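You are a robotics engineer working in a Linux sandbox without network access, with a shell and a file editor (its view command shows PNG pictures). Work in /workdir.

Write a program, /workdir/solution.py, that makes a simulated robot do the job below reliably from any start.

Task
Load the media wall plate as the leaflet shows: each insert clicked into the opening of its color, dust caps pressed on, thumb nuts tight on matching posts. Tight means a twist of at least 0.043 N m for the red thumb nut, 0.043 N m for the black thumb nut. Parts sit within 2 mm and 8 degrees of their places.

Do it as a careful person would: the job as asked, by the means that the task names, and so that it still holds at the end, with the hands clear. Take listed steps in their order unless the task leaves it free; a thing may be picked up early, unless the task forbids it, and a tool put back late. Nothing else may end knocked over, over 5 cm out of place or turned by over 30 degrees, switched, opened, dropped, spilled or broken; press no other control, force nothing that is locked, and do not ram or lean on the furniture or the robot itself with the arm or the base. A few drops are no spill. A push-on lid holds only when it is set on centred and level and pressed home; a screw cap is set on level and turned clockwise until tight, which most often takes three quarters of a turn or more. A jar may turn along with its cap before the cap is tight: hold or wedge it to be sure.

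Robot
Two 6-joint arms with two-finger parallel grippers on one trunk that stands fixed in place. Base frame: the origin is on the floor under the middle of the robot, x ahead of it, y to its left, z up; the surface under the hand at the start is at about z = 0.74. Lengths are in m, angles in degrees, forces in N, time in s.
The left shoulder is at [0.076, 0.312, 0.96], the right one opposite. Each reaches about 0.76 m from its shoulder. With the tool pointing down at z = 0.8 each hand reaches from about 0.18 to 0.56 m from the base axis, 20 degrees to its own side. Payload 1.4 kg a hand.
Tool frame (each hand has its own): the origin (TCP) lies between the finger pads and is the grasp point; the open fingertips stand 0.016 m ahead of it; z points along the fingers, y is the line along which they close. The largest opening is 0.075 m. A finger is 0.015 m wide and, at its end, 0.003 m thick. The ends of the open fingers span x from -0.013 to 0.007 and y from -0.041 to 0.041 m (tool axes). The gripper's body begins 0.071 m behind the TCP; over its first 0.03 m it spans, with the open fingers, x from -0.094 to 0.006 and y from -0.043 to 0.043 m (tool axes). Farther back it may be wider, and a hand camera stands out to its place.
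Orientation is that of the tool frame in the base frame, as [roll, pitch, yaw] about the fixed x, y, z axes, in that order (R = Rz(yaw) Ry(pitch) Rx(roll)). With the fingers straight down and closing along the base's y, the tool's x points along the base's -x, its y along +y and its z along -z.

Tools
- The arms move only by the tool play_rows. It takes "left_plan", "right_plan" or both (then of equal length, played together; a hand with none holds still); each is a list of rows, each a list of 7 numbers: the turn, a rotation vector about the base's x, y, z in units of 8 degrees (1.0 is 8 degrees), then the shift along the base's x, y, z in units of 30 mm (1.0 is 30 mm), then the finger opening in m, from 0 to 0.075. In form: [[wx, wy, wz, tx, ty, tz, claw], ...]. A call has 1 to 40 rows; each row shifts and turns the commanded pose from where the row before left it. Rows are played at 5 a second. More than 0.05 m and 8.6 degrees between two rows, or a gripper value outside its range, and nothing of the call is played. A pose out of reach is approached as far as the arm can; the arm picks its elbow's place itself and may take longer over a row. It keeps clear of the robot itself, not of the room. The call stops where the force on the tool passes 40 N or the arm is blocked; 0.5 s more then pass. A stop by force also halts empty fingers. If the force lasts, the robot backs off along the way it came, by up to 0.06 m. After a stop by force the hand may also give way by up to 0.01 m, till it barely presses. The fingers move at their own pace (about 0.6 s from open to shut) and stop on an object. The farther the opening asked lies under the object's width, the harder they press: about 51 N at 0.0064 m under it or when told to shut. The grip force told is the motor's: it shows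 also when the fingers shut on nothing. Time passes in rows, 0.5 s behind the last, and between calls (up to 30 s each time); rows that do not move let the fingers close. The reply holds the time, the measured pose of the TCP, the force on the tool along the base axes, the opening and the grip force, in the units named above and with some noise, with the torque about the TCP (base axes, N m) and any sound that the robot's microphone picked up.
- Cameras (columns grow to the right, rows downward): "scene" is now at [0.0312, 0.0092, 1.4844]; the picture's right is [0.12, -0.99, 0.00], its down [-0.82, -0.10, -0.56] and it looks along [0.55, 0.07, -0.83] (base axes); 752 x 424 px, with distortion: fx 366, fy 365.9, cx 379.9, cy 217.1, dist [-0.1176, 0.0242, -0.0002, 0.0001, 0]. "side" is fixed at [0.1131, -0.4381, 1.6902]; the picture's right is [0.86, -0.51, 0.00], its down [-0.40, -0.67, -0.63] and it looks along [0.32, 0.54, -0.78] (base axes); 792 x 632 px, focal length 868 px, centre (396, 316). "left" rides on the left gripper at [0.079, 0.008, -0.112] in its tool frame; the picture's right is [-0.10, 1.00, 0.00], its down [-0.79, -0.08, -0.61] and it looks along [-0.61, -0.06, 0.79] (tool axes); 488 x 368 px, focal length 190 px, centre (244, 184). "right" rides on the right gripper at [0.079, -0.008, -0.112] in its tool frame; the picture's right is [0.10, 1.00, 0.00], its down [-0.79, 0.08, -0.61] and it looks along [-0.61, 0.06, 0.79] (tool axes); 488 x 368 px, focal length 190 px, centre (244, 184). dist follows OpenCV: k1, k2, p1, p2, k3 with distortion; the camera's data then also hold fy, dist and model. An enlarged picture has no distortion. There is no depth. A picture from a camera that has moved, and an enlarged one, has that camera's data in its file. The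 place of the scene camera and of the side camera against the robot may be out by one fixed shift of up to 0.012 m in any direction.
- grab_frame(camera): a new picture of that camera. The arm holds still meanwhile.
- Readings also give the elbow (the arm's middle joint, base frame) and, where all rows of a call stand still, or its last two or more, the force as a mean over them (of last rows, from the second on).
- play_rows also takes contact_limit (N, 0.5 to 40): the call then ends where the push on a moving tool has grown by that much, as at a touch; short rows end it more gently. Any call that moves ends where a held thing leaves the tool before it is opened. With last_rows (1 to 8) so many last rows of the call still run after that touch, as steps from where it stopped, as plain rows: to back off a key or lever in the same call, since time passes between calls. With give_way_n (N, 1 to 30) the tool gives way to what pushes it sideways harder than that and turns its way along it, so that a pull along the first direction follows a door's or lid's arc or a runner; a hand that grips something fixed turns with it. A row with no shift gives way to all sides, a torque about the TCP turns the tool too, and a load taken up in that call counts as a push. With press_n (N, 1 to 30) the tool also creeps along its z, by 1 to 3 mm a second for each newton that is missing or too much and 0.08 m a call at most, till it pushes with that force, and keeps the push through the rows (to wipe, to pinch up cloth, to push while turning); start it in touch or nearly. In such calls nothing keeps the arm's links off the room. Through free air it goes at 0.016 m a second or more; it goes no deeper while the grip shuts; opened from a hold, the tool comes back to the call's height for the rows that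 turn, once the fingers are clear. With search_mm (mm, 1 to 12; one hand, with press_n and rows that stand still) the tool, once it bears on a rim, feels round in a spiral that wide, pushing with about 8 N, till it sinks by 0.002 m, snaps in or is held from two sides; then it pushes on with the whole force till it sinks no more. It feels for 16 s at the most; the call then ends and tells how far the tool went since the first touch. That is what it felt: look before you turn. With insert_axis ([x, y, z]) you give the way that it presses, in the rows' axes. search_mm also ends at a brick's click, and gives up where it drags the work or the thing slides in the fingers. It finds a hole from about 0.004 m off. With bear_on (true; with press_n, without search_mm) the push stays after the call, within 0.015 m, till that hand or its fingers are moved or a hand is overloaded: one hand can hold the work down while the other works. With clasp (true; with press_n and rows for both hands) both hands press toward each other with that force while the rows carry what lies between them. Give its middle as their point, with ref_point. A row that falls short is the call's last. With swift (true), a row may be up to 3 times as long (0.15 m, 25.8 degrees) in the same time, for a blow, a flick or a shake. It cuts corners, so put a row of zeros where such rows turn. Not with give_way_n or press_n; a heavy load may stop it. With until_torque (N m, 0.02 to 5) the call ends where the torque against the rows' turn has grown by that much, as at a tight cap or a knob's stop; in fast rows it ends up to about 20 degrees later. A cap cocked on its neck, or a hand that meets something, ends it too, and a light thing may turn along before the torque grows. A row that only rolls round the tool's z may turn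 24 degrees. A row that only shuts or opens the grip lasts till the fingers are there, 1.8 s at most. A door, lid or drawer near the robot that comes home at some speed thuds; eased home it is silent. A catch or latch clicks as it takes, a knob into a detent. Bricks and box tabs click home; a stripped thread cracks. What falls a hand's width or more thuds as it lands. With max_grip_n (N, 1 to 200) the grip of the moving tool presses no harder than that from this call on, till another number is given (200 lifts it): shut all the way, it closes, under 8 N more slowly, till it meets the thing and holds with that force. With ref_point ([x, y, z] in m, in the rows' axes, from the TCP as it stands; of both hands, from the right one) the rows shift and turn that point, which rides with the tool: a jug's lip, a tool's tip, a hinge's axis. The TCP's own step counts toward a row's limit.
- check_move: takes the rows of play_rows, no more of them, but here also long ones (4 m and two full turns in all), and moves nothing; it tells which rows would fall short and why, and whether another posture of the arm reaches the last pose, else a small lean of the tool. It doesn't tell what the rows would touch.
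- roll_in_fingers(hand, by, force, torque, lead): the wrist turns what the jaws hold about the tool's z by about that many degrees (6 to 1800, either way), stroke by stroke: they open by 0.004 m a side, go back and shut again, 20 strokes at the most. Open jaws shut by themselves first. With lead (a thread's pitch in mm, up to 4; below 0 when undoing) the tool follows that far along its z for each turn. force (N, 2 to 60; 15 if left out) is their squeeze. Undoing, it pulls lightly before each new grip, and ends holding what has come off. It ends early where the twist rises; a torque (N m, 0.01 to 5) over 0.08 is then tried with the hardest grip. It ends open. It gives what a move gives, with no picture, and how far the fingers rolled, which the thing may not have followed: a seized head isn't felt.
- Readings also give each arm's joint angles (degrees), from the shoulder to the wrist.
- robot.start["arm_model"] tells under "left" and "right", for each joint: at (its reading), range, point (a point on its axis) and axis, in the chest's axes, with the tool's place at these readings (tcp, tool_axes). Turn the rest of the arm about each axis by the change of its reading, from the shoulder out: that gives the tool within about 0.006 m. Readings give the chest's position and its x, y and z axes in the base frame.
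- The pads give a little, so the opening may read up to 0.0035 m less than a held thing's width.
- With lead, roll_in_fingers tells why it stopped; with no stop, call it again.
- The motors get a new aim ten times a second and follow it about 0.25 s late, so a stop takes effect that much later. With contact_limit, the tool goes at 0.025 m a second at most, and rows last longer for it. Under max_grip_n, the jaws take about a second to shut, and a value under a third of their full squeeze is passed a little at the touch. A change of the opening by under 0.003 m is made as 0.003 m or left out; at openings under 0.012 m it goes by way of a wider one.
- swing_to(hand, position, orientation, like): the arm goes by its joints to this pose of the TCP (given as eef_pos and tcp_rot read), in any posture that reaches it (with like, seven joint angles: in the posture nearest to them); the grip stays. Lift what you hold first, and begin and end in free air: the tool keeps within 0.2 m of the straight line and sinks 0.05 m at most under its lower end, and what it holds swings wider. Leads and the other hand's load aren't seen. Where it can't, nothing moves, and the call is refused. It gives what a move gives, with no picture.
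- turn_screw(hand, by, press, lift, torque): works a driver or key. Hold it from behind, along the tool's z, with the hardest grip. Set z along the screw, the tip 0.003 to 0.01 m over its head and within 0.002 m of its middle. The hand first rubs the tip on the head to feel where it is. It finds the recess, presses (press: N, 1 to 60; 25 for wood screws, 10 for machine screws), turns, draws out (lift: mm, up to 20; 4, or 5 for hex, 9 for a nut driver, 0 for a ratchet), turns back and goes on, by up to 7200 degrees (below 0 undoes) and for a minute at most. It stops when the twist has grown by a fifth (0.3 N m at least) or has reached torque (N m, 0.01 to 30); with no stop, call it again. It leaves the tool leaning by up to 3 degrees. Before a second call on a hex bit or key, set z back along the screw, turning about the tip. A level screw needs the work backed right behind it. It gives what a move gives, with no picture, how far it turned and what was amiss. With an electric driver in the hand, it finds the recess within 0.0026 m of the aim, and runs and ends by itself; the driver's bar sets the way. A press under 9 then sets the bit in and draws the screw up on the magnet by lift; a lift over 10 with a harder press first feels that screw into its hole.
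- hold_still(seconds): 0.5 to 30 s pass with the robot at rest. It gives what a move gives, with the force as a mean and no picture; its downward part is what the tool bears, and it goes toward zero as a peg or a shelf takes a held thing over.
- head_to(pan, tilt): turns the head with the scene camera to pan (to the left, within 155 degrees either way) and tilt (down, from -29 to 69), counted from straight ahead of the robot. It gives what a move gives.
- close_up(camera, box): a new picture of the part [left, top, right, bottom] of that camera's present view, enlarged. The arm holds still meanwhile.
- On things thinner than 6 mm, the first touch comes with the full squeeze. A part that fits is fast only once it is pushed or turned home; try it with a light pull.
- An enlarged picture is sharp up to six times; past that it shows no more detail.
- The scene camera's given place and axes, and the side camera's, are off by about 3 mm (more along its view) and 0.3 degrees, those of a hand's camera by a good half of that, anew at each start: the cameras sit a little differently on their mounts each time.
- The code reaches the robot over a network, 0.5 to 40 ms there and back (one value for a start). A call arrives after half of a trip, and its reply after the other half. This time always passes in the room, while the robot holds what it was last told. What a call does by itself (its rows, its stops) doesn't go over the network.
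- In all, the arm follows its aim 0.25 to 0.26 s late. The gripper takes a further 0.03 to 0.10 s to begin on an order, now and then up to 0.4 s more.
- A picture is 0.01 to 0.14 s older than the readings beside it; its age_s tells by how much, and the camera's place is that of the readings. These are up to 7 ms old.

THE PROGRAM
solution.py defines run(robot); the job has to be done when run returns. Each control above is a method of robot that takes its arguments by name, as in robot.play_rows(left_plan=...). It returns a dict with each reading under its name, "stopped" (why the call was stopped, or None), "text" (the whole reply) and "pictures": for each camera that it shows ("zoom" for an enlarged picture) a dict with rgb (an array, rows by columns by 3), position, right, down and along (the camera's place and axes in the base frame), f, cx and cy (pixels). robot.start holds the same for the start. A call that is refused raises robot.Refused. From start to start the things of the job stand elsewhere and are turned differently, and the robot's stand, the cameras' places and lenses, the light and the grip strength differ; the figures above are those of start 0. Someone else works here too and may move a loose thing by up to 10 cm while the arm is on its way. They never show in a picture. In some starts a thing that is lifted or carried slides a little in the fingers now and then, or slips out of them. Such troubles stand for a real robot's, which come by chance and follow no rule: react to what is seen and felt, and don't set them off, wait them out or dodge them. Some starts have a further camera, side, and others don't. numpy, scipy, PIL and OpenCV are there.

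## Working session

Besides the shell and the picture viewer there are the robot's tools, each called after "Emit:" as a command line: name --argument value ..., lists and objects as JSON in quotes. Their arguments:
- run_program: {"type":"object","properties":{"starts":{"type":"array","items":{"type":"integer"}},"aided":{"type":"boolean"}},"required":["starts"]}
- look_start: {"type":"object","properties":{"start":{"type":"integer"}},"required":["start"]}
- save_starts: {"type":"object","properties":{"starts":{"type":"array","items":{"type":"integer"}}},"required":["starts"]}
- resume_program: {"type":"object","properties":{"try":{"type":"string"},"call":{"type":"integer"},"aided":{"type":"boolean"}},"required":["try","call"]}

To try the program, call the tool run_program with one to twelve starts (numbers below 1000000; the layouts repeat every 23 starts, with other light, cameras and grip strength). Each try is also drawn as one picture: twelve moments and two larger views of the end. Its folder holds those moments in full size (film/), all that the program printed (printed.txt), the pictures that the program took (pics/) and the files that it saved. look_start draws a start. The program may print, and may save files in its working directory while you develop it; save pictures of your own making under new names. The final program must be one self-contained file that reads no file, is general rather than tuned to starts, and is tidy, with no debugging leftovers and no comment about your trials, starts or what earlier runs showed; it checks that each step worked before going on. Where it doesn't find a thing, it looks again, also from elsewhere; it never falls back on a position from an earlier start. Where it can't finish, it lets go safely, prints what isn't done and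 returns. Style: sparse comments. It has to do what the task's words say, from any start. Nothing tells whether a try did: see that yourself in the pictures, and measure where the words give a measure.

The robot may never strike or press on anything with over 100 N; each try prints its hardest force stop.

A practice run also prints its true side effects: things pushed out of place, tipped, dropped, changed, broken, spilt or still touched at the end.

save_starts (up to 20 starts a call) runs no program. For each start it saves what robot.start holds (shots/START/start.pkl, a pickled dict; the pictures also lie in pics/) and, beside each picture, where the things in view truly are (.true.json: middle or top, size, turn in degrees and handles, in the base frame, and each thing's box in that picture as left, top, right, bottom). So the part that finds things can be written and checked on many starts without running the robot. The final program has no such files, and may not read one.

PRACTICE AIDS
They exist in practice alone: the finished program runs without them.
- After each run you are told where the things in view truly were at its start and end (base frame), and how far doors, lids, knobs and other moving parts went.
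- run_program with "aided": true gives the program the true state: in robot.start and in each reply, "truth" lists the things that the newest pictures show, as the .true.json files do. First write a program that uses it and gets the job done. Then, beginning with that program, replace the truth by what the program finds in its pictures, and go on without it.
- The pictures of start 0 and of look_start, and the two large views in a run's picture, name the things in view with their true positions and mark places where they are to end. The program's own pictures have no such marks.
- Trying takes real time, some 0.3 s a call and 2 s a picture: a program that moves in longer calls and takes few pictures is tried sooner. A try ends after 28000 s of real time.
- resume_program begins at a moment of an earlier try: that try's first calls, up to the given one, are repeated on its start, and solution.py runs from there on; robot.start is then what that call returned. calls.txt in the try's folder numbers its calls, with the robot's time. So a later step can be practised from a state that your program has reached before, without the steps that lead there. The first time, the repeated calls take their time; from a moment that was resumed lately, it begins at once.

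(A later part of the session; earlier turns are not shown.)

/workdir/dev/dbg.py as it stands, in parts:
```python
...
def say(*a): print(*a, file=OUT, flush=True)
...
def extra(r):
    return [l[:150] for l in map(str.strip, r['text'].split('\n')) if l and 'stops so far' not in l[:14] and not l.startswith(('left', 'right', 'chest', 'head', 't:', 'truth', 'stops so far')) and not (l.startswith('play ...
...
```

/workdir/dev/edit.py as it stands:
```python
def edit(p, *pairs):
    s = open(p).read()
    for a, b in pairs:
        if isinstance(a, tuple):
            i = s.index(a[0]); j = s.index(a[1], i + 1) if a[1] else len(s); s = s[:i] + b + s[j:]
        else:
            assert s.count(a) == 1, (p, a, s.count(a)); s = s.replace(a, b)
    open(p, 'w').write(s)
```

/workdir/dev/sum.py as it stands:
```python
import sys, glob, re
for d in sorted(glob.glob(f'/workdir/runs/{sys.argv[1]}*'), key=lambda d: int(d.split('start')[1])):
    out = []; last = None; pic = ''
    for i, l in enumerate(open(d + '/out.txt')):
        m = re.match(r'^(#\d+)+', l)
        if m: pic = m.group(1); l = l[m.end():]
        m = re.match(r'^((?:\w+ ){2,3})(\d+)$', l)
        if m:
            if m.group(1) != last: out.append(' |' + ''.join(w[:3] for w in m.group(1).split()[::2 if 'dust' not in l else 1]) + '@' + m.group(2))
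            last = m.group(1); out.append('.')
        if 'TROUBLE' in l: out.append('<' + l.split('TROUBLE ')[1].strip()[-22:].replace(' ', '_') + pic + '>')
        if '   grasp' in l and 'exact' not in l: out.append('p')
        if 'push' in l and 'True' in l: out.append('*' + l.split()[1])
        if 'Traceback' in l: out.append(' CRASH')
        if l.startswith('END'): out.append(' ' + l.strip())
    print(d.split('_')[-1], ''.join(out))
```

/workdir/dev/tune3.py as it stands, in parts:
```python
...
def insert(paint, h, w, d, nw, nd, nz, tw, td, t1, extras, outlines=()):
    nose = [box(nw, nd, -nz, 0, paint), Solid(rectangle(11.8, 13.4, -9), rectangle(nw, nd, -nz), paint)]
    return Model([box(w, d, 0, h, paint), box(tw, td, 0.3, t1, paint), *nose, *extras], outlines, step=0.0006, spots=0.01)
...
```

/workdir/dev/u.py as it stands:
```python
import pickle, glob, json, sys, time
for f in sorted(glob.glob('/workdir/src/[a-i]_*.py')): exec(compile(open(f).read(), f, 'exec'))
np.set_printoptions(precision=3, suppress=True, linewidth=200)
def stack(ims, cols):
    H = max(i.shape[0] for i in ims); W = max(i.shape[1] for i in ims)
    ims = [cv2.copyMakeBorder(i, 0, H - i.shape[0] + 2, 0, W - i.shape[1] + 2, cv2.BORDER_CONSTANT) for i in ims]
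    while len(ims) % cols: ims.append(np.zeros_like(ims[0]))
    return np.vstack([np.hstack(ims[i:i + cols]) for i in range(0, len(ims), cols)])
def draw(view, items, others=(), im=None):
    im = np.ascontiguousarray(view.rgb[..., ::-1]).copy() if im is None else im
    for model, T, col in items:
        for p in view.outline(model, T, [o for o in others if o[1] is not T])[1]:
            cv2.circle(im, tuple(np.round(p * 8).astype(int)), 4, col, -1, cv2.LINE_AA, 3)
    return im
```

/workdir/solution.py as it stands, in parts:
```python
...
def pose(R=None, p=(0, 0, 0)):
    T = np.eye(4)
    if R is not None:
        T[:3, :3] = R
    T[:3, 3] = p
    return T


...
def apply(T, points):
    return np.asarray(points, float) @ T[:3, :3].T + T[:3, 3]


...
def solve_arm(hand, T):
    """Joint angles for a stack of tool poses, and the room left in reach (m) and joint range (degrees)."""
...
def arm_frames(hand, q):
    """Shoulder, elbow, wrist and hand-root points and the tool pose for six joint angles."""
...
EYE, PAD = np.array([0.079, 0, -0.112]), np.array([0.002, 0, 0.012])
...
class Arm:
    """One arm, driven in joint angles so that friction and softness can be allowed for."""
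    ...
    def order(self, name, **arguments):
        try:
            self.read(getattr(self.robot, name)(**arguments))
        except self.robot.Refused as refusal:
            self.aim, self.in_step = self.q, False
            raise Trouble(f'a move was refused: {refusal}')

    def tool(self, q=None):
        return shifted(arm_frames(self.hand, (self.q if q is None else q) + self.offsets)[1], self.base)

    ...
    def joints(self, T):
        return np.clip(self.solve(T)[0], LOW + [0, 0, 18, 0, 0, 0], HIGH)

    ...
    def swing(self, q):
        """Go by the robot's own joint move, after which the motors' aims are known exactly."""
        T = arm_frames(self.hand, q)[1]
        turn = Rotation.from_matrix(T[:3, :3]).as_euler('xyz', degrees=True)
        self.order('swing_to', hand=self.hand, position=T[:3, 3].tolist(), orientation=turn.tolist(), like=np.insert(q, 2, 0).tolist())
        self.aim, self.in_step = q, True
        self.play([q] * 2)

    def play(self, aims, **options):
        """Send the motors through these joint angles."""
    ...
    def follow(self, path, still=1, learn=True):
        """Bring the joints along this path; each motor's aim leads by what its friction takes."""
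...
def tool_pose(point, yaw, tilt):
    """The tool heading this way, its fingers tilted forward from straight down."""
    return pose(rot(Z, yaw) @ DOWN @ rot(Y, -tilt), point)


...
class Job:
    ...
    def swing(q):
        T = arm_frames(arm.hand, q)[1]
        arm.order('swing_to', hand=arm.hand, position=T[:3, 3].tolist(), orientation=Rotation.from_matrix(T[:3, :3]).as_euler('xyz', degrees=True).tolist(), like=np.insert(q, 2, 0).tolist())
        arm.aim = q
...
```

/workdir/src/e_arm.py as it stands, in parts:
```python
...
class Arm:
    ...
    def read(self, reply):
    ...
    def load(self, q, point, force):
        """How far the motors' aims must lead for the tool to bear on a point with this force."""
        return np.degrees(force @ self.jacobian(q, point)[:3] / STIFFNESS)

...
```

```bash
cd /workdir && cat src/c_things.py && python3 - <<'E'
exec(open('dev/u.py').read())
d=pickle.load(open('runs/023_start12/v124.pkl','rb'))
s=d[7]; print(s['holder'], s['arms'][1][:3]); print(s['poses'][4])
import json
print(open(sorted(glob.glob('runs/023_start12/pics/*.json'))[-1]).read()[:700])
E
grep -c crept runs/023_start*/out.txt | tr '\n' ' '; grep -h crept runs/023_start12/out.txt | sed 's/.*crept//' | tr '\n' ' ' | cut -c1-900
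```

```text
# ---------------------------------------------------------------- the things of the job

TABLE, BOARD_TOP, RACK_TOP, PLATE_TOP = 0.74, 0.752, 0.776, 0.78
OPENINGS = {'blue': (-46, 21), 'white': (0, 21), 'red': (46, 21), 'orange': (-46, -21), 'grey': (0, -21), 'black': (46, -21)}


def holder_model():
    holes = [(rectangle(15.1, 16.7, 0, x, y), Z) for x, y in OPENINGS.values()]
    labels = [(rectangle(22.1, 9.1, 0, x, np.sign(y) * 38.6), Z) for x, y in OPENINGS.values()]
    rails = [box(189.4, 28.6, -30.7, -5, y=y) for y in (-54.9, 54.9)]
    return Model([box(161.8, 114.2, -5, 0), *rails, box(210, 159, -37.5, -30.7)], holes + labels, 0.003, 0.01)


def board_model():
    pockets = [(rectangle(15.9, 17.5, 24, x, 33), Z) for x in (-50, 0, 50)]
    return Model([box(160, 120, -12, 0), box(150, 40, 0, 24, y=33)], pockets, 0.003, 0.01)


def leaflet_model():
    lean = rot(X, 59)
    card = Solid(rectangle(420, 300, -3, y=150) @ lean.T, rectangle(420, 300, 0, y=150) @ lean.T)
    frames = [rectangle(400, 132, 0, 0, 207), rectangle(90, 68, 0, 150, 65)]
    return Model([card], [(frame @ lean.T, lean[:, 2]) for frame in frames], 0.006, 0.05)


def insert_model(paint, height, extras=(), outlines=(), width=16.6):
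    nose = [box(14.5, 16.4, -7.5, 0, paint), Solid(rectangle(11.8, 13.4, -9), rectangle(14.5, 16.4, -7.5), paint)]
    return Model([box(width, 20.6, 0, height, paint), box(7.9, 21.5, 0.3, 9.2, paint), *nose, *extras], outlines)


def jack_model(paint):
    return insert_model(paint, 14, [box(3.5, 18, 14, 22, 'white', x=x) for x in (-5, 5)])


def coupler_model():
    return insert_model('grey', 24, [box(5.4, 14.8, 24, 24.3, 'hole', edges=False)], [(rectangle(5.4, 14.8, 24.3), Z)])


def post_model(paint):
    return insert_model(paint, 14, [rod(10.2, -20, -9, 'brass'), rod(8.5, -21, -20, 'brass', 10.2),
                                    rod(5.8, 14, 24.7, 'brass'), rod(5.8, 24.7, 25.9, 'brass', 4.2)], width=16.8)


def coax_model():
    return insert_model('white', 13.1, [rod(9.2, -18.2, -9, 'brass'), rod(7.7, -19.2, -18.2, 'brass', 9.2),
                                        rod(9.2, 13.1, 24, 'brass'), rod(9.2, 24, 25, 'brass', 7.7)])


def cap_model():
    walls = [box(2.1, 23.2, 0, 8, 'white', x=x) for x in (-8.15, 8.15)] + [box(14.2, 2.1, 0, 8, 'white', y=y) for y in (-10.55, 10.55)]
    return Model([box(18.4, 23.2, 8, 10.9, 'white'), Solid(rectangle(18.4, 23.2, 10.9), rectangle(17.2, 22, 11.5), 'white'), *walls])


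def nut_model(paint):
    body = [rod(13.7, 0, 0.8, paint, 14.9), rod(14.9, 0.8, 14.9, paint, edges='outline'), rod(16.1, 2.9, 14, paint, edges='outline')]
    ends = [rod(14.9, 14.9, 16, paint, 11.6, edges='outline'), rod(6.7, -0.3, 0, 'hole', edges=False)]
    return Model(body + ends, [(circle(6.7, -0.3), -Z)], 0.0007, 0.0013)


NUT_MOUTH = Wire([circle(6.7, 0)[np.arange(-1, 20)]], 2)


def finger_outline(gap):
    tips = [[(4.5, s * (gap / 2 + t), 16.6) for t in (0.6, 2)] for s in (-1, 1)]
    backs = [[(7.6, s * (gap / 2 + t), z) for t, z in ((1.45, 12.6), (6.4, -15.3), (13.95, -33.4))] for s in (-1, 1)]
    return Wire([np.array(line) / 1000 for line in tips + backs])


# Sections of a finger: z, least x, most x and thickness in the tool frame (mm).
FINGER = np.array([(16.5, 1, 5.5, 2), (9, -8, 7, 3), (-15, -28, 7, 6.4), (-42, -58, 7, 17), (-52, -93, 7, 21), (-62, -94, 7, 25)])
HOUSING = [box(101, 88, -88, -62, x=-43.5, edges=False), box(60, 60, -200, -88, x=-44, edges=False),
           box(90, 24, -128, -108, x=30, edges=False), box(26, 40, -134, -106, x=86, edges=False)]
EYE, PAD = np.array([0.079, 0, -0.112]), np.array([0.002, 0, 0.012])
TRUNK = Model([box(360, 940, 740, 860, edges=False), box(260, 400, 860, 1500, edges=False)], spots=1)


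@functools.lru_cache(None)
def hand_model(gap):
    """The gripper without its camera, for an opening in whole millimetres."""
    solids = []
    for s in (-1, 1):
        rings = [np.array([[a, gap / 2, z], [b, gap / 2, z], [b, gap / 2 + t, z], [a, gap / 2 + t, z]]) * [1e-3, s * 1e-3, 1e-3]
                 for z, a, b, t in FINGER]
        solids += [Solid(u, v, edges=False) for u, v in zip(rings, rings[1:])]
    return Model(solids + HOUSING[:2], spots=1)


@functools.lru_cache(None)
def hand_points(shut, wide, fine=True):
    """Points over the room that the gripper takes between two openings (mm), and the margin that each needs."""
    points = []
    for z in (16.5, 13, 9, 4, -2, -8, -15, -24, -33, -42, -52, -62) if fine else FINGER[:, 0]:
        a, b, t = (np.interp(-z, -FINGER[:, 0], FINGER[:, i]) for i in (1, 2, 3))
        xs = np.linspace(a, b, 2 + fine * int((b - a) / (7 - 0.12 * z)))
        ys = np.linspace(wide / 2 + t, shut / 2, 3 if fine else 1)
        points += [(x / 1000, s * y / 1000, z / 1000) for x in xs for y in ys for s in (-1, 1)]
    for solid in HOUSING:
        points += itertools.product(*np.linspace(solid.points.min(0), solid.points.max(0), 3 if fine else 2).T)
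    points = np.array(points)
    return points, 0.0005 + 0.032 * np.linalg.norm((points - [0.003, 0, 0.016]) * [1, 0, 1], axis=1)
[[ 0.027  1.     0.     0.554]
 [-1.     0.027  0.     0.025]
 [ 0.     0.     1.     0.78 ]
 [ 0.     0.     0.     1.   ]] (array([ 21.92 ,  69.171,  36.39 ,  47.7  ,  54.176, -50.014]), array([[-0.062, -0.996,  0.067,  0.588],
       [-0.76 ,  0.091,  0.644, -0.023],
       [-0.647, -0.011, -0.762,  0.817],
       [ 0.   ,  0.   ,  0.   ,  1.   ]]), 0.0329)
[[ 0.027  1.     0.     0.576]
 [-1.     0.027  0.    -0.021]
 [ 0.     0.     1.     0.78 ]
 [ 0.     0.     0.     1.   ]]
{"position": [0.5505, -0.0182, 0.9607], "right": [-0.473, -0.8721, -0.1252], "down": [-0.879, 0.4768, -0.0003], "along": [0.0599, 0.1099, -0.9921], "f": 1147.4, "cx": 222.9, "cy": 295.5, "age_s": 0.095}
runs/023_start12/out.txt:299 runs/023_start13/out.txt:279 runs/023_start14/out.txt:257 runs/023_start15/out.txt:297 runs/023_start16/out.txt:316 runs/023_start17/out.txt:265 runs/023_start18/out.txt:328 runs/023_start19/out.txt:229 runs/023_start2/out.txt:277 runs/023_start7/out.txt:141 runs/023_start8/out.txt:332 runs/023_start9/out.txt:336  0.6  0.7  0.9  0.8  0.9  1.0  1.0  0.9  0.8  0.8  0.6  0.7  0.6  1.1  1.1  1.1  0.8  0.9  0.8  0.8  0.9  1.0  1.0  1.0  1.0  0.9  0.9  0.9  0.8  0.8  0.9  0.9  1.1  0.7  1.0  1.0  0.8  0.8  1.0  0.8  0.7  0.6  0.7  0.7  0.7  0.8  0.8  0.8  0.8  0.9  0.9  0.9  0.9  1.0  1.1  1.1  0.9  1.0  1.2  1.1  1.1  1.2  1.0  1.0  0.9  0.9  0.9  1.1  1.1  1.1  1.1  1.1  1.1  1.1  1.0  1.0  1.1  1.1  1.2  0.9  0.7  0.7  0.7  0.8  1.2  0.9  0.9  1.0  1.0  1.1  1.1  0.8  0.9  1.2  1.0  1.0  1.0  1.0  1.0  1.0  1.3  1.2  1.2  1.2  1.1  1.4  0.6  0.7  0.7  0.7  0.8  0.9  1.0  0.6  0.8  0.9  0.8  1.1  1.0  1.0  1.1  1.1  1.2  1.1  1.3  1.1  0.9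  0.9  0.9  0.9  0.9  1.0  1.0  1.1  0.8  0.9  1.3  1.3  1.2  1.2  1.2  1.2  1.2  1.2  1.3  1.3  1.3  1.2  1.3  1.2  0.9  1.0  1.0  1.0  1.0  1.0  1.0  1.0  1.0  1.1  1.2  1.2  1.0  1.0  1.0  1.0  1.0  1.0  1.0  1.0  1.0  0.9  0.9  0.9  0.9  0.9  0.9  1.3  1.2  1.3 
```

```bash
cd /workdir && cat > dev/e_ident.py <<'E'
def run(robot):
    L = []
    arm = Arm(robot, 'right')
    arm.lag = np.array([[0.5, 1.55, 0.6, 1.3, 1.1, 0.9], [-0.5, -2.0, -1.1, -1.3, -1.1, -0.9]])
    def rec(tag, goal):
        r = arm.reply
        L.append((tag, r['t'], arm.aim.copy(), arm.q.copy(), np.delete(np.array(r['right_joint angles']), 2), 1000 * (apply(arm.tool(), PAD) - apply(arm.tool(goal), PAD)), r['right_ft_force'], extra(r)))
    def hold(goal, n):
        for _ in range(n): arm.order('hold_still', seconds=0.5); rec('', goal)
    for tilt, a, b in ((40, 85, -25), (45, 70, -15)):
        T = np.array([tool_pose((0.585, -0.021, 0.815), yaw, tilt) @ pose(None, -PAD + [-0.002, 0, 0.0015]) for yaw in range(a, b - 1, -5)])
        path = arm.joints(T) + [-55 * -1 * 1, 0, 0, 0, 0, 0]
        path[:, 0] = arm.joints(T)[:, 0] + 55
        print(path[::4], arm.tool(path[0])[:3, 3], arm.tool(path[-1])[:3, 3])
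        arm.swing(path[0] - [0, 15, 0, 0, 0, 0]); arm.follow([path[0] - [0, k, 0, 0, 0, 0] for k in (10, 5, 2, 0)], learn=False); rec('start', path[0]); hold(path[0], 2)
        for n in (2, 0):
            for leg in np.array_split(np.arange(1, len(path)), 3):
                arm.follow(path[leg], learn=False); rec('leg', path[leg[-1]]); hold(path[leg[-1]], n)
            arm.follow(path[::-1], still=0, learn=False); rec('back', path[0]); hold(path[0], 3)
        arm.swing(path[0] - [0, 15, 0, 0, 0, 0])
    pickle.dump(L, open('ident.pkl', 'wb'))
E
cat src/[a-i]_*.py dev/dbg.py dev/e_ident.py > solution.py; python3 - <<'E'
exec(open('/workdir/dev/u.py').read())
for tilt, a, b in ((40, 85, -25), (45, 70, -15)):
    T = np.array([tool_pose((0.585, -0.021, 0.815), yaw, tilt) @ pose(None, -PAD + [-0.002, 0, 0.0015]) for yaw in range(a, b - 1, -5)])
    q=solve_arm('right',T)[0]; print(q[::4]); q[:,0]+=55; print([arm_frames('right',x)[1][:3,3] for x in q[::10]])
E
```

```text
[[ 21.333  79.934  13.761  65.89   54.824 -57.133]
 [ 23.027  59.905  54.896  33.242  64.54  -34.571]
 [ 25.516  54.375  66.552  20.727  77.62  -15.165]
 [ 28.431  53.122  69.227  17.701  92.205   2.629]
 [ 31.268  55.492  64.178  23.371 106.528  20.71 ]
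 [ 33.549  62.897  48.677  39.375 118.802  40.937]]
[array([0.135, 0.285, 0.825]), array([0.133, 0.286, 0.826]), array([0.13 , 0.288, 0.826])]
[[ 21.388  58.509  59.532  28.488  57.96  -38.743]
 [ 24.159  51.873  73.776  12.364  72.049 -18.904]
 [ 27.624  49.76   78.41    6.855  88.32   -1.681]
 [ 31.157  51.148  75.361  10.489 104.786  15.305]
 [ 34.108  56.66   63.455  24.205 119.482  34.428]]
[array([0.135, 0.286, 0.825]), array([0.131, 0.286, 0.825])]
```

```bash
cd /workdir && python3 - <<'E'
import sys; sys.path.insert(0,'dev')
from edit import edit
edit('dev/e_ident.py', ("        path = arm.joints(T) + [-55 * -1 * 1, 0, 0, 0, 0, 0]\n        path[:, 0] = arm.joints(T)[:, 0] + 55\n", "        path = arm.joints(T) - [55, 0, 0, 0, 0, 0]\n"),
 ("    def rec(", "    arm.offsets, arm.base = np.array([-0.2, -0.3, 1., 4.5, 0.9, -6.4]), np.array([12.5, 1.4, -2.8]) / 1000\n    def rec("),
 ("        print(path[::4], arm.tool(path[0])[:3, 3], arm.tool(path[-1])[:3, 3])\n", "        print(path[::4, 2])\n"))
E
cat src/[a-i]_*.py dev/dbg.py dev/e_ident.py > solution.py; python3 -m py_compile solution.py
```

```text
(no output)
```

Emit:
run_program --starts '[12]' --aided true

```text
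start 12: the program ran to its end; ended at 85 s after 56 calls; force stops 0; side effects: none; picture: runs/026_start12/film.png
truly, at the start (base frame, m): wall plate holder middle [0.561, 0.028, 0.76], turned -88.0 degrees; grey video coupler middle [0.534, 0.329, 0.783], turned -68.0 degrees; orange data jack middle [0.552, 0.283, 0.782], turned -68.0 degrees; blue data jack middle [0.571, 0.236, 0.782], turned -68.0 degrees; black speaker post middle [0.527, -0.142, 0.76], turned -28.0 degrees; white coax coupler middle [0.611, -0.221, 0.748], turned -93.0 degrees; red speaker post middle [0.453, -0.139, 0.75], turned -174.0 degrees; dust cap middle [0.478, 0.329, 0.758], turned 175.0 degrees; dust cap middle [0.52, 0.202, 0.758], turned -175.0 degrees; red thumb nut middle [0.461, -0.218, 0.747], turned -104.0 degrees; black thumb nut middle [0.608, -0.293, 0.748], turned -112.0 degrees; jack parts board middle [0.523, 0.271, 0.758], turned -68.0 degrees; post parts board middle [0.54, -0.21, 0.758], turned -90.0 degrees
truly, at the end (base frame, m): wall plate holder middle [0.561, 0.028, 0.76], turned -88.0 degrees; grey video coupler middle [0.534, 0.329, 0.783], turned -68.0 degrees; orange data jack middle [0.552, 0.283, 0.782], turned -68.0 degrees; blue data jack middle [0.571, 0.236, 0.782], turned -68.0 degrees; black speaker post middle [0.527, -0.142, 0.76], turned -28.0 degrees; white coax coupler middle [0.611, -0.221, 0.748], turned -93.0 degrees; red speaker post middle [0.453, -0.139, 0.75], turned -174.0 degrees; dust cap middle [0.478, 0.329, 0.758], turned 175.0 degrees; dust cap middle [0.52, 0.202, 0.758], turned -175.0 degrees; red thumb nut middle [0.461, -0.218, 0.747], turned -104.0 degrees; black thumb nut middle [0.608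, -0.293, 0.748], turned -112.0 degrees; jack parts board middle [0.523, 0.271, 0.758], turned -68.0 degrees; post parts board middle [0.54, -0.21, 0.758], turned -90.0 degrees
[34.6 60.7 70.9 73.2 68.4 54.5]
[64.8 77.7 81.9 78.8 67.6]
```

```bash
cd /workdir && python3 - <<'E'
import pickle, numpy as np
np.set_printoptions(precision=1, suppress=True, linewidth=200, floatmode='fixed', sign=' ')
L=pickle.load(open('runs/026_start12/ident.pkl','rb'))
for i,(tag,t,aim,q,j,e,f,ex) in enumerate(L):
    print('%-6s %5.1f'%(tag,t), 'el %.0f'%aim[2],'aim-j',(aim-j), 'err',e, f, ex[:1] if tag else '')
E
```

```text
start    5.4 el 34 aim-j [-0.3  1.3 -0.3 -0.8 -1.2 -0.6] err [ 3.0 -4.8  2.4] [0.2, 0.2, 0.0] []
         6.4 el 34 aim-j [-0.2  1.3 -0.3 -0.8 -1.2 -0.6] err [ 3.0 -4.8  2.3] [-1.3, 0.3, 0.7] 
         7.4 el 34 aim-j [-0.2  1.3 -0.3 -0.8 -1.2 -0.6] err [ 2.9 -4.9  2.2] [0.1, -0.4, 0.6] 
leg      9.9 el 72 aim-j [ 0.4 -2.4  0.6 -1.3  1.2  1.3] err [-0.4  1.4 -3.9] [2.0, -1.8, -0.8] []
        10.9 el 72 aim-j [ 0.4 -2.3  0.6 -1.3  1.0  0.8] err [-0.5  1.1 -3.8] [3.1, -1.0, -1.0] 
        11.9 el 72 aim-j [ 0.4 -2.3  0.6 -1.3  1.0  0.8] err [-0.5  1.2 -3.6] [2.1, -1.1, -0.6] 
leg     14.0 el 69 aim-j [ 0.5  1.7 -1.4  1.5  1.2  1.2] err [ 0.1  0.7  0.7] [-3.8, -0.2, 0.2] []
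        15.0 el 69 aim-j [ 0.4  1.7 -1.3  1.4  0.9  0.9] err [-0.1  0.2  0.9] [-4.0, 0.6, 0.8] 
        16.0 el 69 aim-j [ 0.4  1.7 -1.3  1.4  0.9  0.9] err [ 0.0  0.3  0.9] [-2.9, 1.5, 0.3] 
leg     18.1 el 40 aim-j [ 0.4  1.7 -1.7  1.7  1.0  1.1] err [-0.2  1.0 -1.6] [-3.3, 1.5, 0.3] []
        19.1 el 40 aim-j [ 0.4  1.7 -1.0  1.2  0.8  0.8] err [ 0.6  0.2  1.8] [-5.3, 1.5, 0.9] 
        20.1 el 40 aim-j [ 0.4  1.6 -1.0  1.2  0.8  0.8] err [ 0.7  0.3  1.8] [-4.5, 1.1, 1.3] 
back    25.5 el 34 aim-j [-0.5  2.1 -2.4  2.8 -1.7 -1.7] err [ 0.8 -1.7 -0.8] [-3.8, 3.0, -0.3] []
        26.5 el 34 aim-j [-0.4  2.0 -1.8  1.8 -1.2 -0.9] err [ 0.1 -0.9  1.4] [-3.6, 2.4, -0.2] 
        27.5 el 34 aim-j [-0.4  2.0 -1.7  1.8 -1.2 -0.9] err [ 0.1 -1.0  1.4] [-2.8, 3.5, 0.7] 
        28.5 el 34 aim-j [-0.4  2.0 -1.7  1.8 -1.2 -0.9] err [ 0.1 -1.2  1.3] [-3.3, 2.4, 0.1] 
leg     31.0 el 72 aim-j [ 0.5 -2.4  0.4 -1.0  1.4  1.3] err [-0.2  1.4 -4.4] [3.5, -2.6, -0.3] []
leg     33.1 el 69 aim-j [ 0.5  2.0 -1.2  1.5  1.5  1.1] err [ 1.7  0.7  3.7] [-2.8, 1.0, 0.0] []
leg     35.2 el 40 aim-j [ 0.5  1.9 -2.4  1.8  1.3  1.2] err [-2.3  1.7 -3.2] [-4.0, 1.1, -0.4] []
back    40.8 el 34 aim-j [-0.4  2.6 -3.3  2.7 -1.4 -1.7] err [-1.4 -0.6 -0.7] [-3.7, 2.8, 0.5] []
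        41.8 el 34 aim-j [-0.4  2.6 -2.8  2.1 -1.3 -1.1] err [-1.8 -0.7  1.7] [-2.8, 2.8, -0.3] 
        42.8 el 34 aim-j [-0.4  2.6 -2.8  2.1 -1.3 -1.1] err [-1.8 -0.8  1.7] [-3.2, 1.8, -0.4] 
        43.9 el 34 aim-j [-0.3  2.6 -2.8  2.1 -1.3 -1.1] err [-1.8 -1.0  1.7] [-3.5, 2.8, -0.5] 
start   49.5 el 65 aim-j [-0.2  1.5  0.2 -1.0  0.9  0.7] err [-2.1 -3.0 -1.8] [-1.2, 0.8, 1.2] []
        50.5 el 65 aim-j [-0.2  1.5  0.2 -1.0  0.9  0.6] err [-2.2 -3.1 -2.0] [-0.6, 1.0, 0.7] 
        51.5 el 65 aim-j [-0.2  1.5  0.2 -1.0  0.9  0.6] err [-2.2 -3.1 -2.1] [-0.9, 0.1, 0.5] 
leg     53.4 el 81 aim-j [ 0.4 -2.5  0.9 -1.6  1.5  1.2] err [ 0.8  2.1 -2.9] [2.3, -1.2, -0.6] []
        54.4 el 81 aim-j [ 0.3 -2.5  0.9 -1.5  1.4  1.0] err [ 0.8  1.8 -2.9] [2.3, -2.0, -0.4] 
        55.4 el 81 aim-j [ 0.3 -2.5  0.9 -1.5  1.3  1.0] err [ 0.8  1.9 -2.8] [1.4, -1.3, -0.6] 
leg     57.3 el 78 aim-j [ 0.5  1.8 -1.3  1.4  1.4  1.2] err [ 0.9  1.1  1.9] [-3.3, 0.8, 0.3] []
        58.3 el 78 aim-j [ 0.5  1.7 -1.2  1.3  1.0  0.9] err [ 0.2  0.1  1.6] [-3.4, 1.2, 1.6] 
        59.3 el 78 aim-j [ 0.5  1.7 -1.2  1.3  1.0  0.9] err [ 0.3  0.2  1.6] [-2.7, 1.1, 0.0] 
leg     61.0 el 62 aim-j [ 0.5  1.8 -1.0  1.7  1.3  1.1] err [ 3.3  0.1  3.6] [-2.0, 0.3, -1.1] []
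        62.0 el 62 aim-j [ 0.5  1.8 -1.0  1.5  1.1  0.7] err [ 2.1  0.2  3.7] [-2.3, -0.5, 0.6] 
        63.1 el 62 aim-j [ 0.5  1.8 -0.9  1.4  1.1  0.7] err [ 2.2  0.3  3.6] [-3.4, 0.8, 0.0] 
back    67.4 el 64 aim-j [-0.5  1.9 -1.3  2.6 -2.0 -2.1] err [ 2.5 -5.2  4.2] [-2.4, 2.2, 0.0] []
        68.4 el 64 aim-j [-0.4  1.8 -1.3  1.4 -1.3 -1.1] err [-0.2 -1.7  2.3] [-1.7, 1.7, 0.3] 
        69.4 el 64 aim-j [-0.4  1.8 -1.3  1.4 -1.3 -1.1] err [-0.2 -1.9  2.3] [-3.2, 2.4, 0.1] 
        70.4 el 64 aim-j [-0.4  1.8 -1.2  1.4 -1.3 -1.1] err [-0.2 -2.0  2.3] [-2.0, 2.1, -0.4] 
leg     72.5 el 81 aim-j [ 0.4 -2.5  0.8 -1.5  1.4  1.1] err [ 0.1  1.9 -3.5] [2.3, -1.8, -0.2] []
leg     74.4 el 78 aim-j [ 0.5  1.8 -1.5  1.6  1.4  1.5] err [ 0.7  1.0  1.2] [-3.0, 0.6, -0.2] []
leg     76.1 el 62 aim-j [ 0.6  2.2 -1.7  1.8  1.7  1.2] err [ 1.2  0.5  3.5] [-3.3, 1.1, 0.8] []
back    80.5 el 64 aim-j [-0.4  1.8 -1.2  2.4 -2.0 -2.1] err [ 1.9 -5.3  3.5] [-3.0, 2.0, 0.5] []
        81.5 el 64 aim-j [-0.4  1.8 -1.0  1.1 -1.3 -1.0] err [-0.3 -2.3  2.7] [-2.6, 2.7, 0.2] 
        82.5 el 64 aim-j [-0.4  1.7 -1.0  1.1 -1.3 -1.0] err [-0.3 -2.4  2.7] [-3.0, 2.6, 0.1] 
        83.5 el 64 aim-j [-0.4  1.7 -1.0  1.1 -1.3 -1.0] err [-0.2 -2.5  2.7] [-2.7, 2.6, 0.1] 
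```

```bash
cd /workdir && cat > dev/e_ident.py <<'E'
def run(robot):
    arm = Arm(robot, 'right')
    arm.lag = np.array([[0.5, 1.7, 0.7, 1.35, 1.1, 0.9], [-0.5, -2.2, -1.2, -1.3, -1.2, -1.0]])
    S = np.array([1, 1, -1, 1, 1, 1.0])
    P = np.array([-25, 35, 85, 30, 90, 0.0])
    def centre(tag):
        lags = []
        arm.play([P + 6 * S])
        for s in (1, -1):
            arm.play([P + s * S * k for k in (6, 4, 2, 1, 0, 0, 0)]); lags.append(P - arm.q)
            if s == 1: arm.play([P - 6 * S])
        c = np.mean(lags, 0)
        say(tag, round(arm.reply['t']), 'centre', np.round(c, 2).tolist(), 'half', np.round(np.abs(lags[0] - lags[1]) / 2, 2).tolist(), 1000 * (arm.tool(P - c) - arm.tool(P))[:3, 3])
    def sweep(e):
        return np.array([[-25 + 6 * s, 50 + (20 - (e - 34) / 2) * s * s, 73 - (73 - e) * s * s, 20 + (25 - (e - 34) / 2) * s * s, 90 + 35 * s, 50 * s] for s in np.linspace(-1, 1, 21)])
    rng = np.random.default_rng(0)
    for e in (32, 42, 55):
        arm.swing(P); centre('fresh')
        path = sweep(e); arm.play([path[0]])
        for _ in range(2): arm.play(path); arm.play(path[::-1])
        centre(f'sweeps {e}')
        arm.swing(P); arm.play([path[0]])
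        for _ in range(12): arm.play([path[0] + rng.choice([-1, 1], 6) * [.5, 2, 1, 1.3, 1.2, 1]] * 2)
        centre(f'reversals {e}')
    arm.swing(P); centre('fresh')
    print(open('out.txt').read())
E
cat src/[a-i]_*.py dev/dbg.py dev/e_ident.py > solution.py; python3 -m py_compile solution.py
```

```text
(no output)
```

Emit:
run_program --starts '[12]' --aided true

```text
start 12: the program ran to its end; ended at 183 s after 110 calls; force stops 0; side effects: none; picture: runs/027_start12/film.png
truly, at the start (base frame, m): wall plate holder middle [0.561, 0.028, 0.76], turned -88.0 degrees; grey video coupler middle [0.534, 0.329, 0.783], turned -68.0 degrees; orange data jack middle [0.552, 0.283, 0.782], turned -68.0 degrees; blue data jack middle [0.571, 0.236, 0.782], turned -68.0 degrees; black speaker post middle [0.527, -0.142, 0.76], turned -28.0 degrees; white coax coupler middle [0.611, -0.221, 0.748], turned -93.0 degrees; red speaker post middle [0.453, -0.139, 0.75], turned -174.0 degrees; dust cap middle [0.478, 0.329, 0.758], turned 175.0 degrees; dust cap middle [0.52, 0.202, 0.758], turned -175.0 degrees; red thumb nut middle [0.461, -0.218, 0.747], turned -104.0 degrees; black thumb nut middle [0.608, -0.293, 0.748], turned -112.0 degrees; jack parts board middle [0.523, 0.271, 0.758], turned -68.0 degrees; post parts board middle [0.54, -0.21, 0.758], turned -90.0 degrees
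truly, at the end (base frame, m): wall plate holder middle [0.561, 0.028, 0.76], turned -88.0 degrees; grey video coupler middle [0.534, 0.329, 0.783], turned -68.0 degrees; orange data jack middle [0.552, 0.283, 0.782], turned -68.0 degrees; blue data jack middle [0.571, 0.236, 0.782], turned -68.0 degrees; black speaker post middle [0.527, -0.142, 0.76], turned -28.0 degrees; white coax coupler middle [0.611, -0.221, 0.748], turned -93.0 degrees; red speaker post middle [0.453, -0.139, 0.75], turned -174.0 degrees; dust cap middle [0.478, 0.329, 0.758], turned 175.0 degrees; dust cap middle [0.52, 0.202, 0.758], turned -175.0 degrees; red thumb nut middle [0.461, -0.218, 0.747], turned -104.0 degrees; black thumb nut middle [0.608, -0.293, 0.748], turned -112.0 degrees; post parts board middle [0.54, -0.21, 0.758], turned -90.0 degrees; jack parts board middle [0.523, 0.271, 0.758], turned -68.0 degrees
fresh 9 centre [-0.09, -0.4, 0.04, -0.21, -0.12, -0.01] half [0.41, 1.87, 1.11, 1.4, 1.1, 0.8] [-0.9  0.9 -3.3]
sweeps 32 37 centre [-0.02, -0.4, -0.1, -0.26, -0.1, -0.08] half [0.51, 1.91, 1.0, 1.34, 1.22, 0.93] [-2.   0.9 -4.3]
reversals 32 60 centre [0.02, -0.26, -0.34, -0.06, 0.09, -0.0] half [0.5, 1.88, 0.92, 1.29, 1.24, 0.87] [-2.2  1.1 -4.2]
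fresh 67 centre [-0.06, -0.34, -0.1, -0.07, -0.17, -0.02] half [0.54, 1.89, 1.29, 1.7, 1.24, 0.78] [-1.2  0.6 -3.5]
sweeps 42 95 centre [0.01, -0.45, -0.12, -0.14, -0.05, 0.07] half [0.5, 1.96, 1.2, 1.53, 1.29, 1.13] [-1.8  0.6 -4.7]
reversals 42 118 centre [0.02, -0.44, -0.08, -0.1, 0.01, 0.04] half [0.46, 1.94, 1.12, 1.38, 1.05, 0.71] [-1.4  0.5 -4.2]
fresh 125 centre [-0.03, -0.15, -0.22, 0.05, -0.18, -0.14] half [0.38, 1.94, 1.29, 1.55, 0.98, 0.94] [-1.1  0.4 -2.4]
sweeps 55 154 centre [-0.05, -0.25, -0.47, 0.26, 0.01, -0.06] half [0.37, 2.03, 1.38, 1.7, 0.97, 0.84] [-1.4  1.2 -4.3]
reversals 55 176 centre [0.03, -0.29, -0.04, -0.13, -0.07, -0.13] half [0.46, 1.87, 0.83, 1.21, 1.19, 0.97] [-1.2  0.2 -2.9]
fresh 183 centre [0.0, -0.13, -0.36, 0.18, -0.09, -0.15] half [0.46, 1.74, 0.98, 1.34, 1.09, 0.97] [-1.3  0.4 -2.9]
```

```bash
cd /workdir && python3 - <<'E'
import pickle, glob, re, numpy as np
np.set_printoptions(precision=1, suppress=True, linewidth=200)
A=[];G=[]
for d in sorted(glob.glob('runs/02[23]_start*')):
    n=0;hand=1
    for l in open(d+'/out.txt'):
        m=re.match(r'(#\d+)+',l)
        if m: n=int(m.group(0).split('#')[-1]); l=l[m.end():]
        w=l.split()
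        if not w: continue
        if w[0]=='grasp': hand=int(w[1]=='right')
        if w[0] in('align','gripped'):
            try: s=pickle.load(open(f'{d}/v{n:03d}.pkl','rb'))[7]
            except Exception as e: continue
            q=s['arms'][hand][0]; v=np.array(re.findall(r'\[([^\]]*)\]',l)[0].split(),float)
            (A if w[0]=='align' else G).append((q[2], np.linalg.norm(v[-3:]), d[5:8]=='023'))
for name,L in (('align',A),('grip',G)):
    L=np.array(L)
    for a,b in ((0,45),(45,55),(55,65),(65,80),(80,100),(100,180)):
        for r in (0,1):
            s=L[(L[:,0]>=a)&(L[:,0]<b)&(L[:,2]==r),1]
            if len(s): print(name,a,b,'run',22+r,len(s),np.percentile(s,[50,75,90,100]))
E
python3 dev/sum.py 023 | cut -c1-200 | head -70
```

```text
align 0 45 run 22 8 [1.2 1.9 2.  2. ]
align 0 45 run 23 9 [1.6 2.2 2.8 3.3]
align 45 55 run 22 34 [0.8 1.3 2.  3.4]
align 45 55 run 23 45 [1.5 2.  2.6 3.6]
align 55 65 run 22 31 [0.6 1.2 2.1 2.3]
align 55 65 run 23 61 [0.8 1.4 2.1 3. ]
align 65 80 run 22 93 [0.7 1.2 2.1 4.7]
align 65 80 run 23 55 [1.1 1.7 2.2 2.9]
align 80 100 run 22 62 [ 0.9  1.5  2.3 10.5]
align 80 100 run 23 29 [0.9 1.3 1.8 3.4]
align 100 180 run 22 149 [1.1 1.6 2.3 3.7]
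align 100 180 run 23 24 [1.  1.4 2.7 3.6]
grip 0 45 run 22 2 [2.4 2.9 3.2 3.4]
grip 0 45 run 23 2 [ 6.7  9.9 11.8 13.1]
grip 45 55 run 22 5 [3.2 4.9 7.1 8.5]
grip 45 55 run 23 6 [1.  2.1 4.2 5.9]
grip 55 65 run 22 14 [1.4 2.1 3.4 4.3]
grip 55 65 run 23 8 [1.1 1.4 1.6 1.6]
grip 65 80 run 22 27 [1.1 1.8 2.  2.8]
grip 65 80 run 23 21 [1.1 2.1 2.7 3.2]
grip 80 100 run 22 41 [1.1 1.8 3.  4.3]
grip 80 100 run 23 14 [0.8 1.  1.1 2.5]
grip 100 180 run 22 41 [1.2 1.8 3.4 7.1]
grip 100 180 run 23 24 [0.9 1.2 2.3 3.7]
start2  |whicou@102..<_is_not_where_it_stood#30>..*26 |redpos@522...*14 |rednut@757... CRASH END real 1358 cpu 79
start7  |whicou@83..*26 |redpos@242..*26 |rednut@460.. CRASH END real 1302 cpu 56
start8  |whicou@95...*14 |redpos@343......p<s_now_the_measured_one#95>. |rednut@943... CRASH END real 1408 cpu 73
start9  |whicou@113...*26 |redpos@413...*23 |rednut@712.. CRASH END real 1316 cpu 57
start12  |whicou@86...*29 |redpos@412..*17 |rednut@708..<_not_run_on_its_thread#134> CRASH CRASH END real 1416 cpu 66
start13  |whicou@93...*23 |redpos@427.*17 |rednut@589.. CRASH END real 1347 cpu 54
start14  |whicou@90...*26 |redpos@326.*20 |rednut@466..<_not_run_on_its_thread#86>. CRASH END real 1325 cpu 59
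start15  |whicou@100...*23 |redpos@358.*17 |rednut@545.. CRASH END real 1343 cpu 51
start16  |whicou@82.*23 |redpos@264...*20 |rednut@642.p.. CRASH END real 1482 cpu 64
start17  |whicou@90...*20 |redpos@320.*23 |rednut@450..<_not_run_on_its_thread#83>. CRASH END real 1335 cpu 57
start18  |whicou@92..*17 |redpos@291...*20 |rednut@686.. CRASH END real 1376 cpu 57
start19  |whicou@87..*20 |redpos@561.*20 |rednut@672.. CRASH END real 1526 cpu 72
```

```bash
cd /workdir && python3 - <<'E'
import pickle, numpy as np
np.set_printoptions(precision=2, suppress=True, linewidth=200, floatmode='fixed', sign=' ')
S=np.array([1,1,-1,1,1,1.])
for st in (12,14,7):
    L=pickle.load(open(f'runs/024_start{st}/ident.pkl','rb'))
    for h in ('left','right'):
        g=lambda tag: np.array([(a-q)*S for hh,t,_,a,q in L if hh==h and t==tag])
        up,dn=g('up')[-3:],g('down')[-10:]
        st_=g('step'); fa=g('fast')
        print(st,h[0],'ramp half',(up.mean(0)-dn.mean(0))/2,'centre',(up.mean(0)+dn.mean(0))/2*S,'| fast half',(fa[8]-fa[1])/2,'c',(fa[8]+fa[1])/2*S)
        uh=g('uphold');dh=g('downhold'); print('      creep/s',(uh[0]-uh[-1])/7,(dh[0]-dh[-1])/7, 'sd',dn.std(0))
E
```

```text
12 l ramp half [ 0.54  2.04  1.16  1.43  1.22  0.85] centre [-0.02 -0.41 -0.02 -0.12  0.06 -0.04] | fast half [ 0.03  1.93  1.38  1.47  0.86  0.85] c [ 0.06 -0.25 -0.23  0.01  0.12 -0.02]
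      creep/s [ 0.01  0.03  0.07  0.04  0.00  0.01] [-0.02 -0.05 -0.05 -0.05 -0.04 -0.06] sd [ 0.07  0.15  0.23  0.24  0.11  0.14]
12 r ramp half [ 0.59  1.83  1.11  1.36  1.29  1.08] centre [-0.06 -0.25 -0.13 -0.07 -0.04  0.08] | fast half [ 0.24  1.79  1.31  1.53  1.05  0.73] c [-0.01 -0.22 -0.26  0.04 -0.14 -0.10]
      creep/s [ 0.01  0.01  0.03  0.01  0.01 -0.00] [-0.01 -0.02 -0.03 -0.02 -0.01 -0.01] sd [ 0.08  0.15  0.18  0.11  0.16  0.12]
14 l ramp half [ 0.51  1.99  1.24  1.45  1.16  0.98] centre [-0.04 -0.24 -0.25 -0.07  0.03  0.09] | fast half [ 0.04  1.93  1.80  1.86  0.99  0.97] c [ 0.07 -0.06 -0.50  0.12  0.12  0.07]
      creep/s [ 0.02  0.01  0.02 -0.01  0.01  0.01] [-0.01 -0.02 -0.01  0.01  0.00  0.01] sd [ 0.10  0.19  0.30  0.26  0.20  0.08]
14 r ramp half [ 0.60  1.63  1.23  1.45  1.22  1.02] centre [ 0.01 -0.30 -0.11 -0.13 -0.00  0.00] | fast half [ 0.18  1.31  0.93  1.21  1.12  0.79] c [ 0.04 -0.26 -0.12 -0.15 -0.08  0.09]
      creep/s [ 0.02  0.01  0.02  0.01  0.01  0.00] [-0.02 -0.03 -0.04 -0.02 -0.01 -0.02] sd [ 0.09  0.17  0.19  0.13  0.10  0.10]
7 l ramp half [ 0.56  2.24  1.38  1.58  1.17  0.97] centre [-0.05 -0.21 -0.34  0.10 -0.06  0.05] | fast half [ 0.10  1.71  1.02  1.33  1.11  0.87] c [-0.07 -0.06 -0.52  0.15 -0.05  0.05]
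      creep/s [ 0.01  0.03  0.07  0.04  0.00  0.01] [-0.01 -0.02 -0.03  0.00  0.00  0.01] sd [ 0.09  0.13  0.29  0.28  0.12  0.11]
7 r ramp half [ 0.44  1.61  1.10  1.21  1.14  0.98] centre [-0.09 -0.26 -0.13 -0.05 -0.09 -0.02] | fast half [ 0.29  1.34  0.96  0.97  1.19  1.04] c [-0.03 -0.09 -0.43  0.22 -0.09 -0.09]
      creep/s [ 0.01  0.00  0.01 -0.01  0.01 -0.00] [-0.01 -0.01 -0.01  0.00 -0.00 -0.01] sd [ 0.05  0.11  0.18  0.13  0.08  0.10]
```

```bash
cd /workdir && cp -r src src_ctx7 && sed -n 75,170p src/g_plan.py && cat dev/t_plan.py
```

```text
        T = poses[:, None, None] @ self.part.spins[:, None] @ grasps
        cost = np.full((len(self.arms), *T.shape[:3]), NEVER)
        level = (np.abs(T[..., 2, 1]) < slope) & (T[..., 2, 2] < -0.3)
        T = T[level]
        postures = np.array([strain(arm, T) for arm in self.arms])
        reached, free = postures.min(0) < NEVER, np.zeros(len(T))
        free[reached] = room(T[reached], hand_points(round(1000 * width), round(1000 * (width + 2 * spare)), fine), self.others)
        cost[:, level] = postures + crowding(free, least) + 0.3 * np.abs(T[:, 2, 1])
        return cost

    def seat_costs(self, grasps, width, least):
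        seat = self.world.seat(self.part)
        reach = lever(seat @ grasps)
        pressing = 0 if self.part.is_nut else 2 * np.minimum(reach, LONGEST_LEVER) + 0.6 * (reach > LONGEST_LEVER)
        edge_on = 0.5 * (apply(seat, grasps[:, :3, :3] @ EYE + grasps[:, :3, 3])[:, 2] < PLATE_TOP + 0.02)
        return self.costs(seat[None], grasps, width, 0.004, 0.25, least=least)[:, 0] + pressing + edge_on

    def values(self):
        """The cost still to come for the part lying in each staging pose, and for the part held in each grasp."""
        ways = list(zip(self.grasps, self.widths))
        seat = np.stack([self.seat_costs(*way, 1.0).min(1) for way in ways], 1)
        take = np.stack([self.costs(self.stages, *way, fine=False).min(2) for way in ways], 2)
        leave = np.min([np.roll(take, k, -1) + cost for k, cost in LEANS.items()], axis=0)
        holding = seat
        for _ in range(4):
            to_go = 1 + (take + holding[:, None]).min((0, 2, 3))
            holding = np.minimum(seat, (leave + to_go[:, None, None]).min(1))
        return to_go, holding

    def doubt(self, tools, shunned):
        """What speaks against these tool poses: a part that the camera can't see, or a likeness to ones that failed."""
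        eyes = tools[..., :3, :3] @ EYE + tools[..., :3, 3] + 0.03 * Z
        cost = 0.6 * ~in_sight(eyes.reshape(-1, 3), self.part.middle(), self.others).reshape(eyes.shape[:-1])
        return cost + sum(within(np.linalg.norm(tools[..., :3, :3] - T[:3, :3], axis=(-2, -1)), 0, 0.2, 0.3) for T in shunned)

    def grasp(self, shunned=()):
        """The best way to take the part squarely where it lies."""
        part, found = self.part, []
        for (spare, extra), (i, grasps) in itertools.product(((0.005, 0), (0.003, 0.4)), enumerate(self.grasps)):
            cost = self.costs(part.pose[None], grasps, self.widths[i], spare, 0.7)[:, 0] + self.holding[:, None, i]
            cost += self.doubt(part.pose @ part.spins[:, None] @ grasps, shunned) + extra
            arm, spin, a = np.unravel_index(cost.argmin(), cost.shape)
            found.append(Grasp(cost.min(), self.arms[arm], part.spins[spin] @ grasps[a], self.widths[i], spare, True))
        best = min(found, key=lambda g: g.cost)
        return best if best.cost < NEVER else None

    def pinch(self, rng, shunned=(), count=30000):
        """Any hold that gets the part out of a tight corner."""
        part, model, spare = self.part, self.part.model, 0.003
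        i = rng.integers(len(model.spot), size=count)
        y = model.spot_normal[i] + rng.normal(0, 0.2, (count, 3)) * rng.random((count, 1))
        z = np.cross(y, np.cross(-part.pose[2, :3] + rng.normal(0, 0.5, (count, 3)), y))
        R = np.stack([np.cross(y, z), y, z], -1)
        G = np.tile(np.eye(4), (count, 1, 1))
        G[:, :3, :3] = R / np.linalg.norm(R, axis=1, keepdims=True)
        G[:, :3, 3] = model.spot[i] + rng.normal(0, 0.001, (count, 3)) - G[:, :3, :3] @ PAD
        T = part.pose @ G
        G = G[(np.min([strain(arm, T) for arm in self.arms], 0) < NEVER) & (np.abs(T[:, 2, 1]) < 0.5) & (T[:, 2, 2] < -0.5)][:6000]
        low, high, area = purchase(model, G)
        G[:, :3, 3] += G[:, :3, 1] * (low + high)[:, None] / 2
        G, widths, area = G[area > 0.5], np.round(1000 * (high - low))[area > 0.5], area[area > 0.5]
        if not len(G):
            return None
        T, free = part.pose @ G, np.zeros(len(G))
        for width in set(widths):
            free[widths == width] = room(T[widths == width], hand_points(width, width + 2000 * spare), self.others)
        cost = np.array([strain(arm, T) for arm in self.arms]) + crowding(free, -2) + 3 * np.maximum(1 - free, 0) + 4 / np.sqrt(area) + self.doubt(T, shunned) + (widths < 8)
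        arm, k = np.unravel_index(cost.argmin(), cost.shape)
        self.pinched = area[k], free[k]  #dbg
        return Grasp(cost.min(), self.arms[arm], G[k], widths[k] / 1000, spare, False) if cost.min() < NEVER else None

    def destination(self, arm, held, width, may_seat):
        """Where to bring the part that sits so in the tool frame: its pose, and whether that is its seat."""
        part, n, grasp = self.part, self.arms.index(arm), inv(held)
        cost = self.seat_costs(grasp[None], width, 0.2)[n, :, 0] + NEVER * (not may_seat)
        best = cost.min() - 0.5, self.world.seat(part) @ part.spins[cost.argmin()], True
        for k, extra in LEANS.items():
            lean = pose(rot(grasp[:3, 1], 10 * k), part.model.middle) @ pose(None, -part.model.middle)
            cost = self.costs(self.stages, (lean @ grasp)[None], width, slope=0.55, fine=False, least=-0.3)[n, ..., 0]
            cost += extra + np.minimum(self.to_go, 20)[:, None]
            stage, spin = np.unravel_index(cost.argmin(), cost.shape)
            if cost.min() < best[0]:
                T = self.stages[stage] @ part.spins[spin] @ lean
                best = cost.min(), part.resting(T[:3, :3], *part.middle(T)[:2], TABLE), False
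        if best[0] < NEVER / 2:
            return best[1:]
        R = (arm.tool() @ held)[:3, :3]
        anyhow = np.array([part.resting(rot(Z, yaw) @ R, *spot, TABLE) for spot in self.spots for yaw in range(0, 360, 30)])
        return anyhow[(strain(arm, anyhow @ grasp) + np.linalg.norm(anyhow[:, :3, :3] - R, axis=(1, 2)) / 10).argmin()], False
exec(open('/workdir/dev/u.py').read())
class Stub(Arm):
    def __init__(s, h): s.hand, s.offsets, s.base = h, np.zeros(6), np.zeros(3)
arms = [Stub(h) for h in HANDS]
def desc(T):
    R = T[:3, :3]; yaw = np.degrees(np.arctan2(-R[0, 1], R[1, 1])); d = rot(Z, -yaw) @ R[:, 2]
    return '%d/%d' % (round(yaw), round(np.degrees(np.arctan2(d[0], -d[2]))))
seen = set()
for f in sorted(glob.glob(f'runs/{sys.argv[1]}/found.pkl'), key=lambda f: int(f.split('start')[1].split('/')[0])):
    n = int(f.split('start')[1].split('/')[0])
    if n % 23 in seen: continue
    seen.add(n % 23)
    w = World(); w.holder, w.boards, w.leaflet, poses, shift = pickle.load(open(f, 'rb'))
    for p, T in zip(w.parts, poses): p.pose = T if T is None else w.settled(p, T)
    t0 = time.time(); out = []; rng = np.random.default_rng(0)
    for p in w.parts:
        if p.pose is None: out.append(p.name + ' none'); continue
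        pl = Planner(w, arms, p); steps = []; total = None
        for k in range(5):
            g = pl.grasp()
            g = g or pl.pinch(rng)
            if g is None: steps.append('NOGRASP'); break
            c, arm, G, width, spare, exact = g; total = total or c
            d = pl.destination(arm, inv(G), width, exact)
            if d is None: steps.append('NODEST'); break
            steps.append('%s%s%s %s>%s' % (arm.hand[0].upper(), 'xyz'[np.abs(G[:3, 1]).argmax()], {0.005: '', 0.003: '!'}[spare] if exact else 'PINCH(w%.0f a%.0f r%.1f)' % (width * 1000, *pl.pinched), desc(p.pose @ G), desc(d[0] @ G)) + ('' if d[1] else '@%.2f,%.1f' % tuple(p.middle(d[0])[:2])))
            if d[1]: break
            i = np.argmin([np.abs((S @ s)[:3] - d[0][:3]).sum() for S in pl.stages for s in p.spins]) // len(p.spins); p.pose = pl.stages[i]
        if len(sys.argv) > 2 or len(steps) > 2 or 'NO' in steps[-1] or total > 3 or 'PINCH' in steps[0]: out.append('%s%s %.1f: %s' % (p.paint[:3], p.kind.split()[1][:2], total or -1, ' | '.join(steps)))
        p.pose, p.seated = w.seat(p), True
    print(n, '%.0fs' % (time.time() - t0), '\n   '.join(out), flush=True)
```

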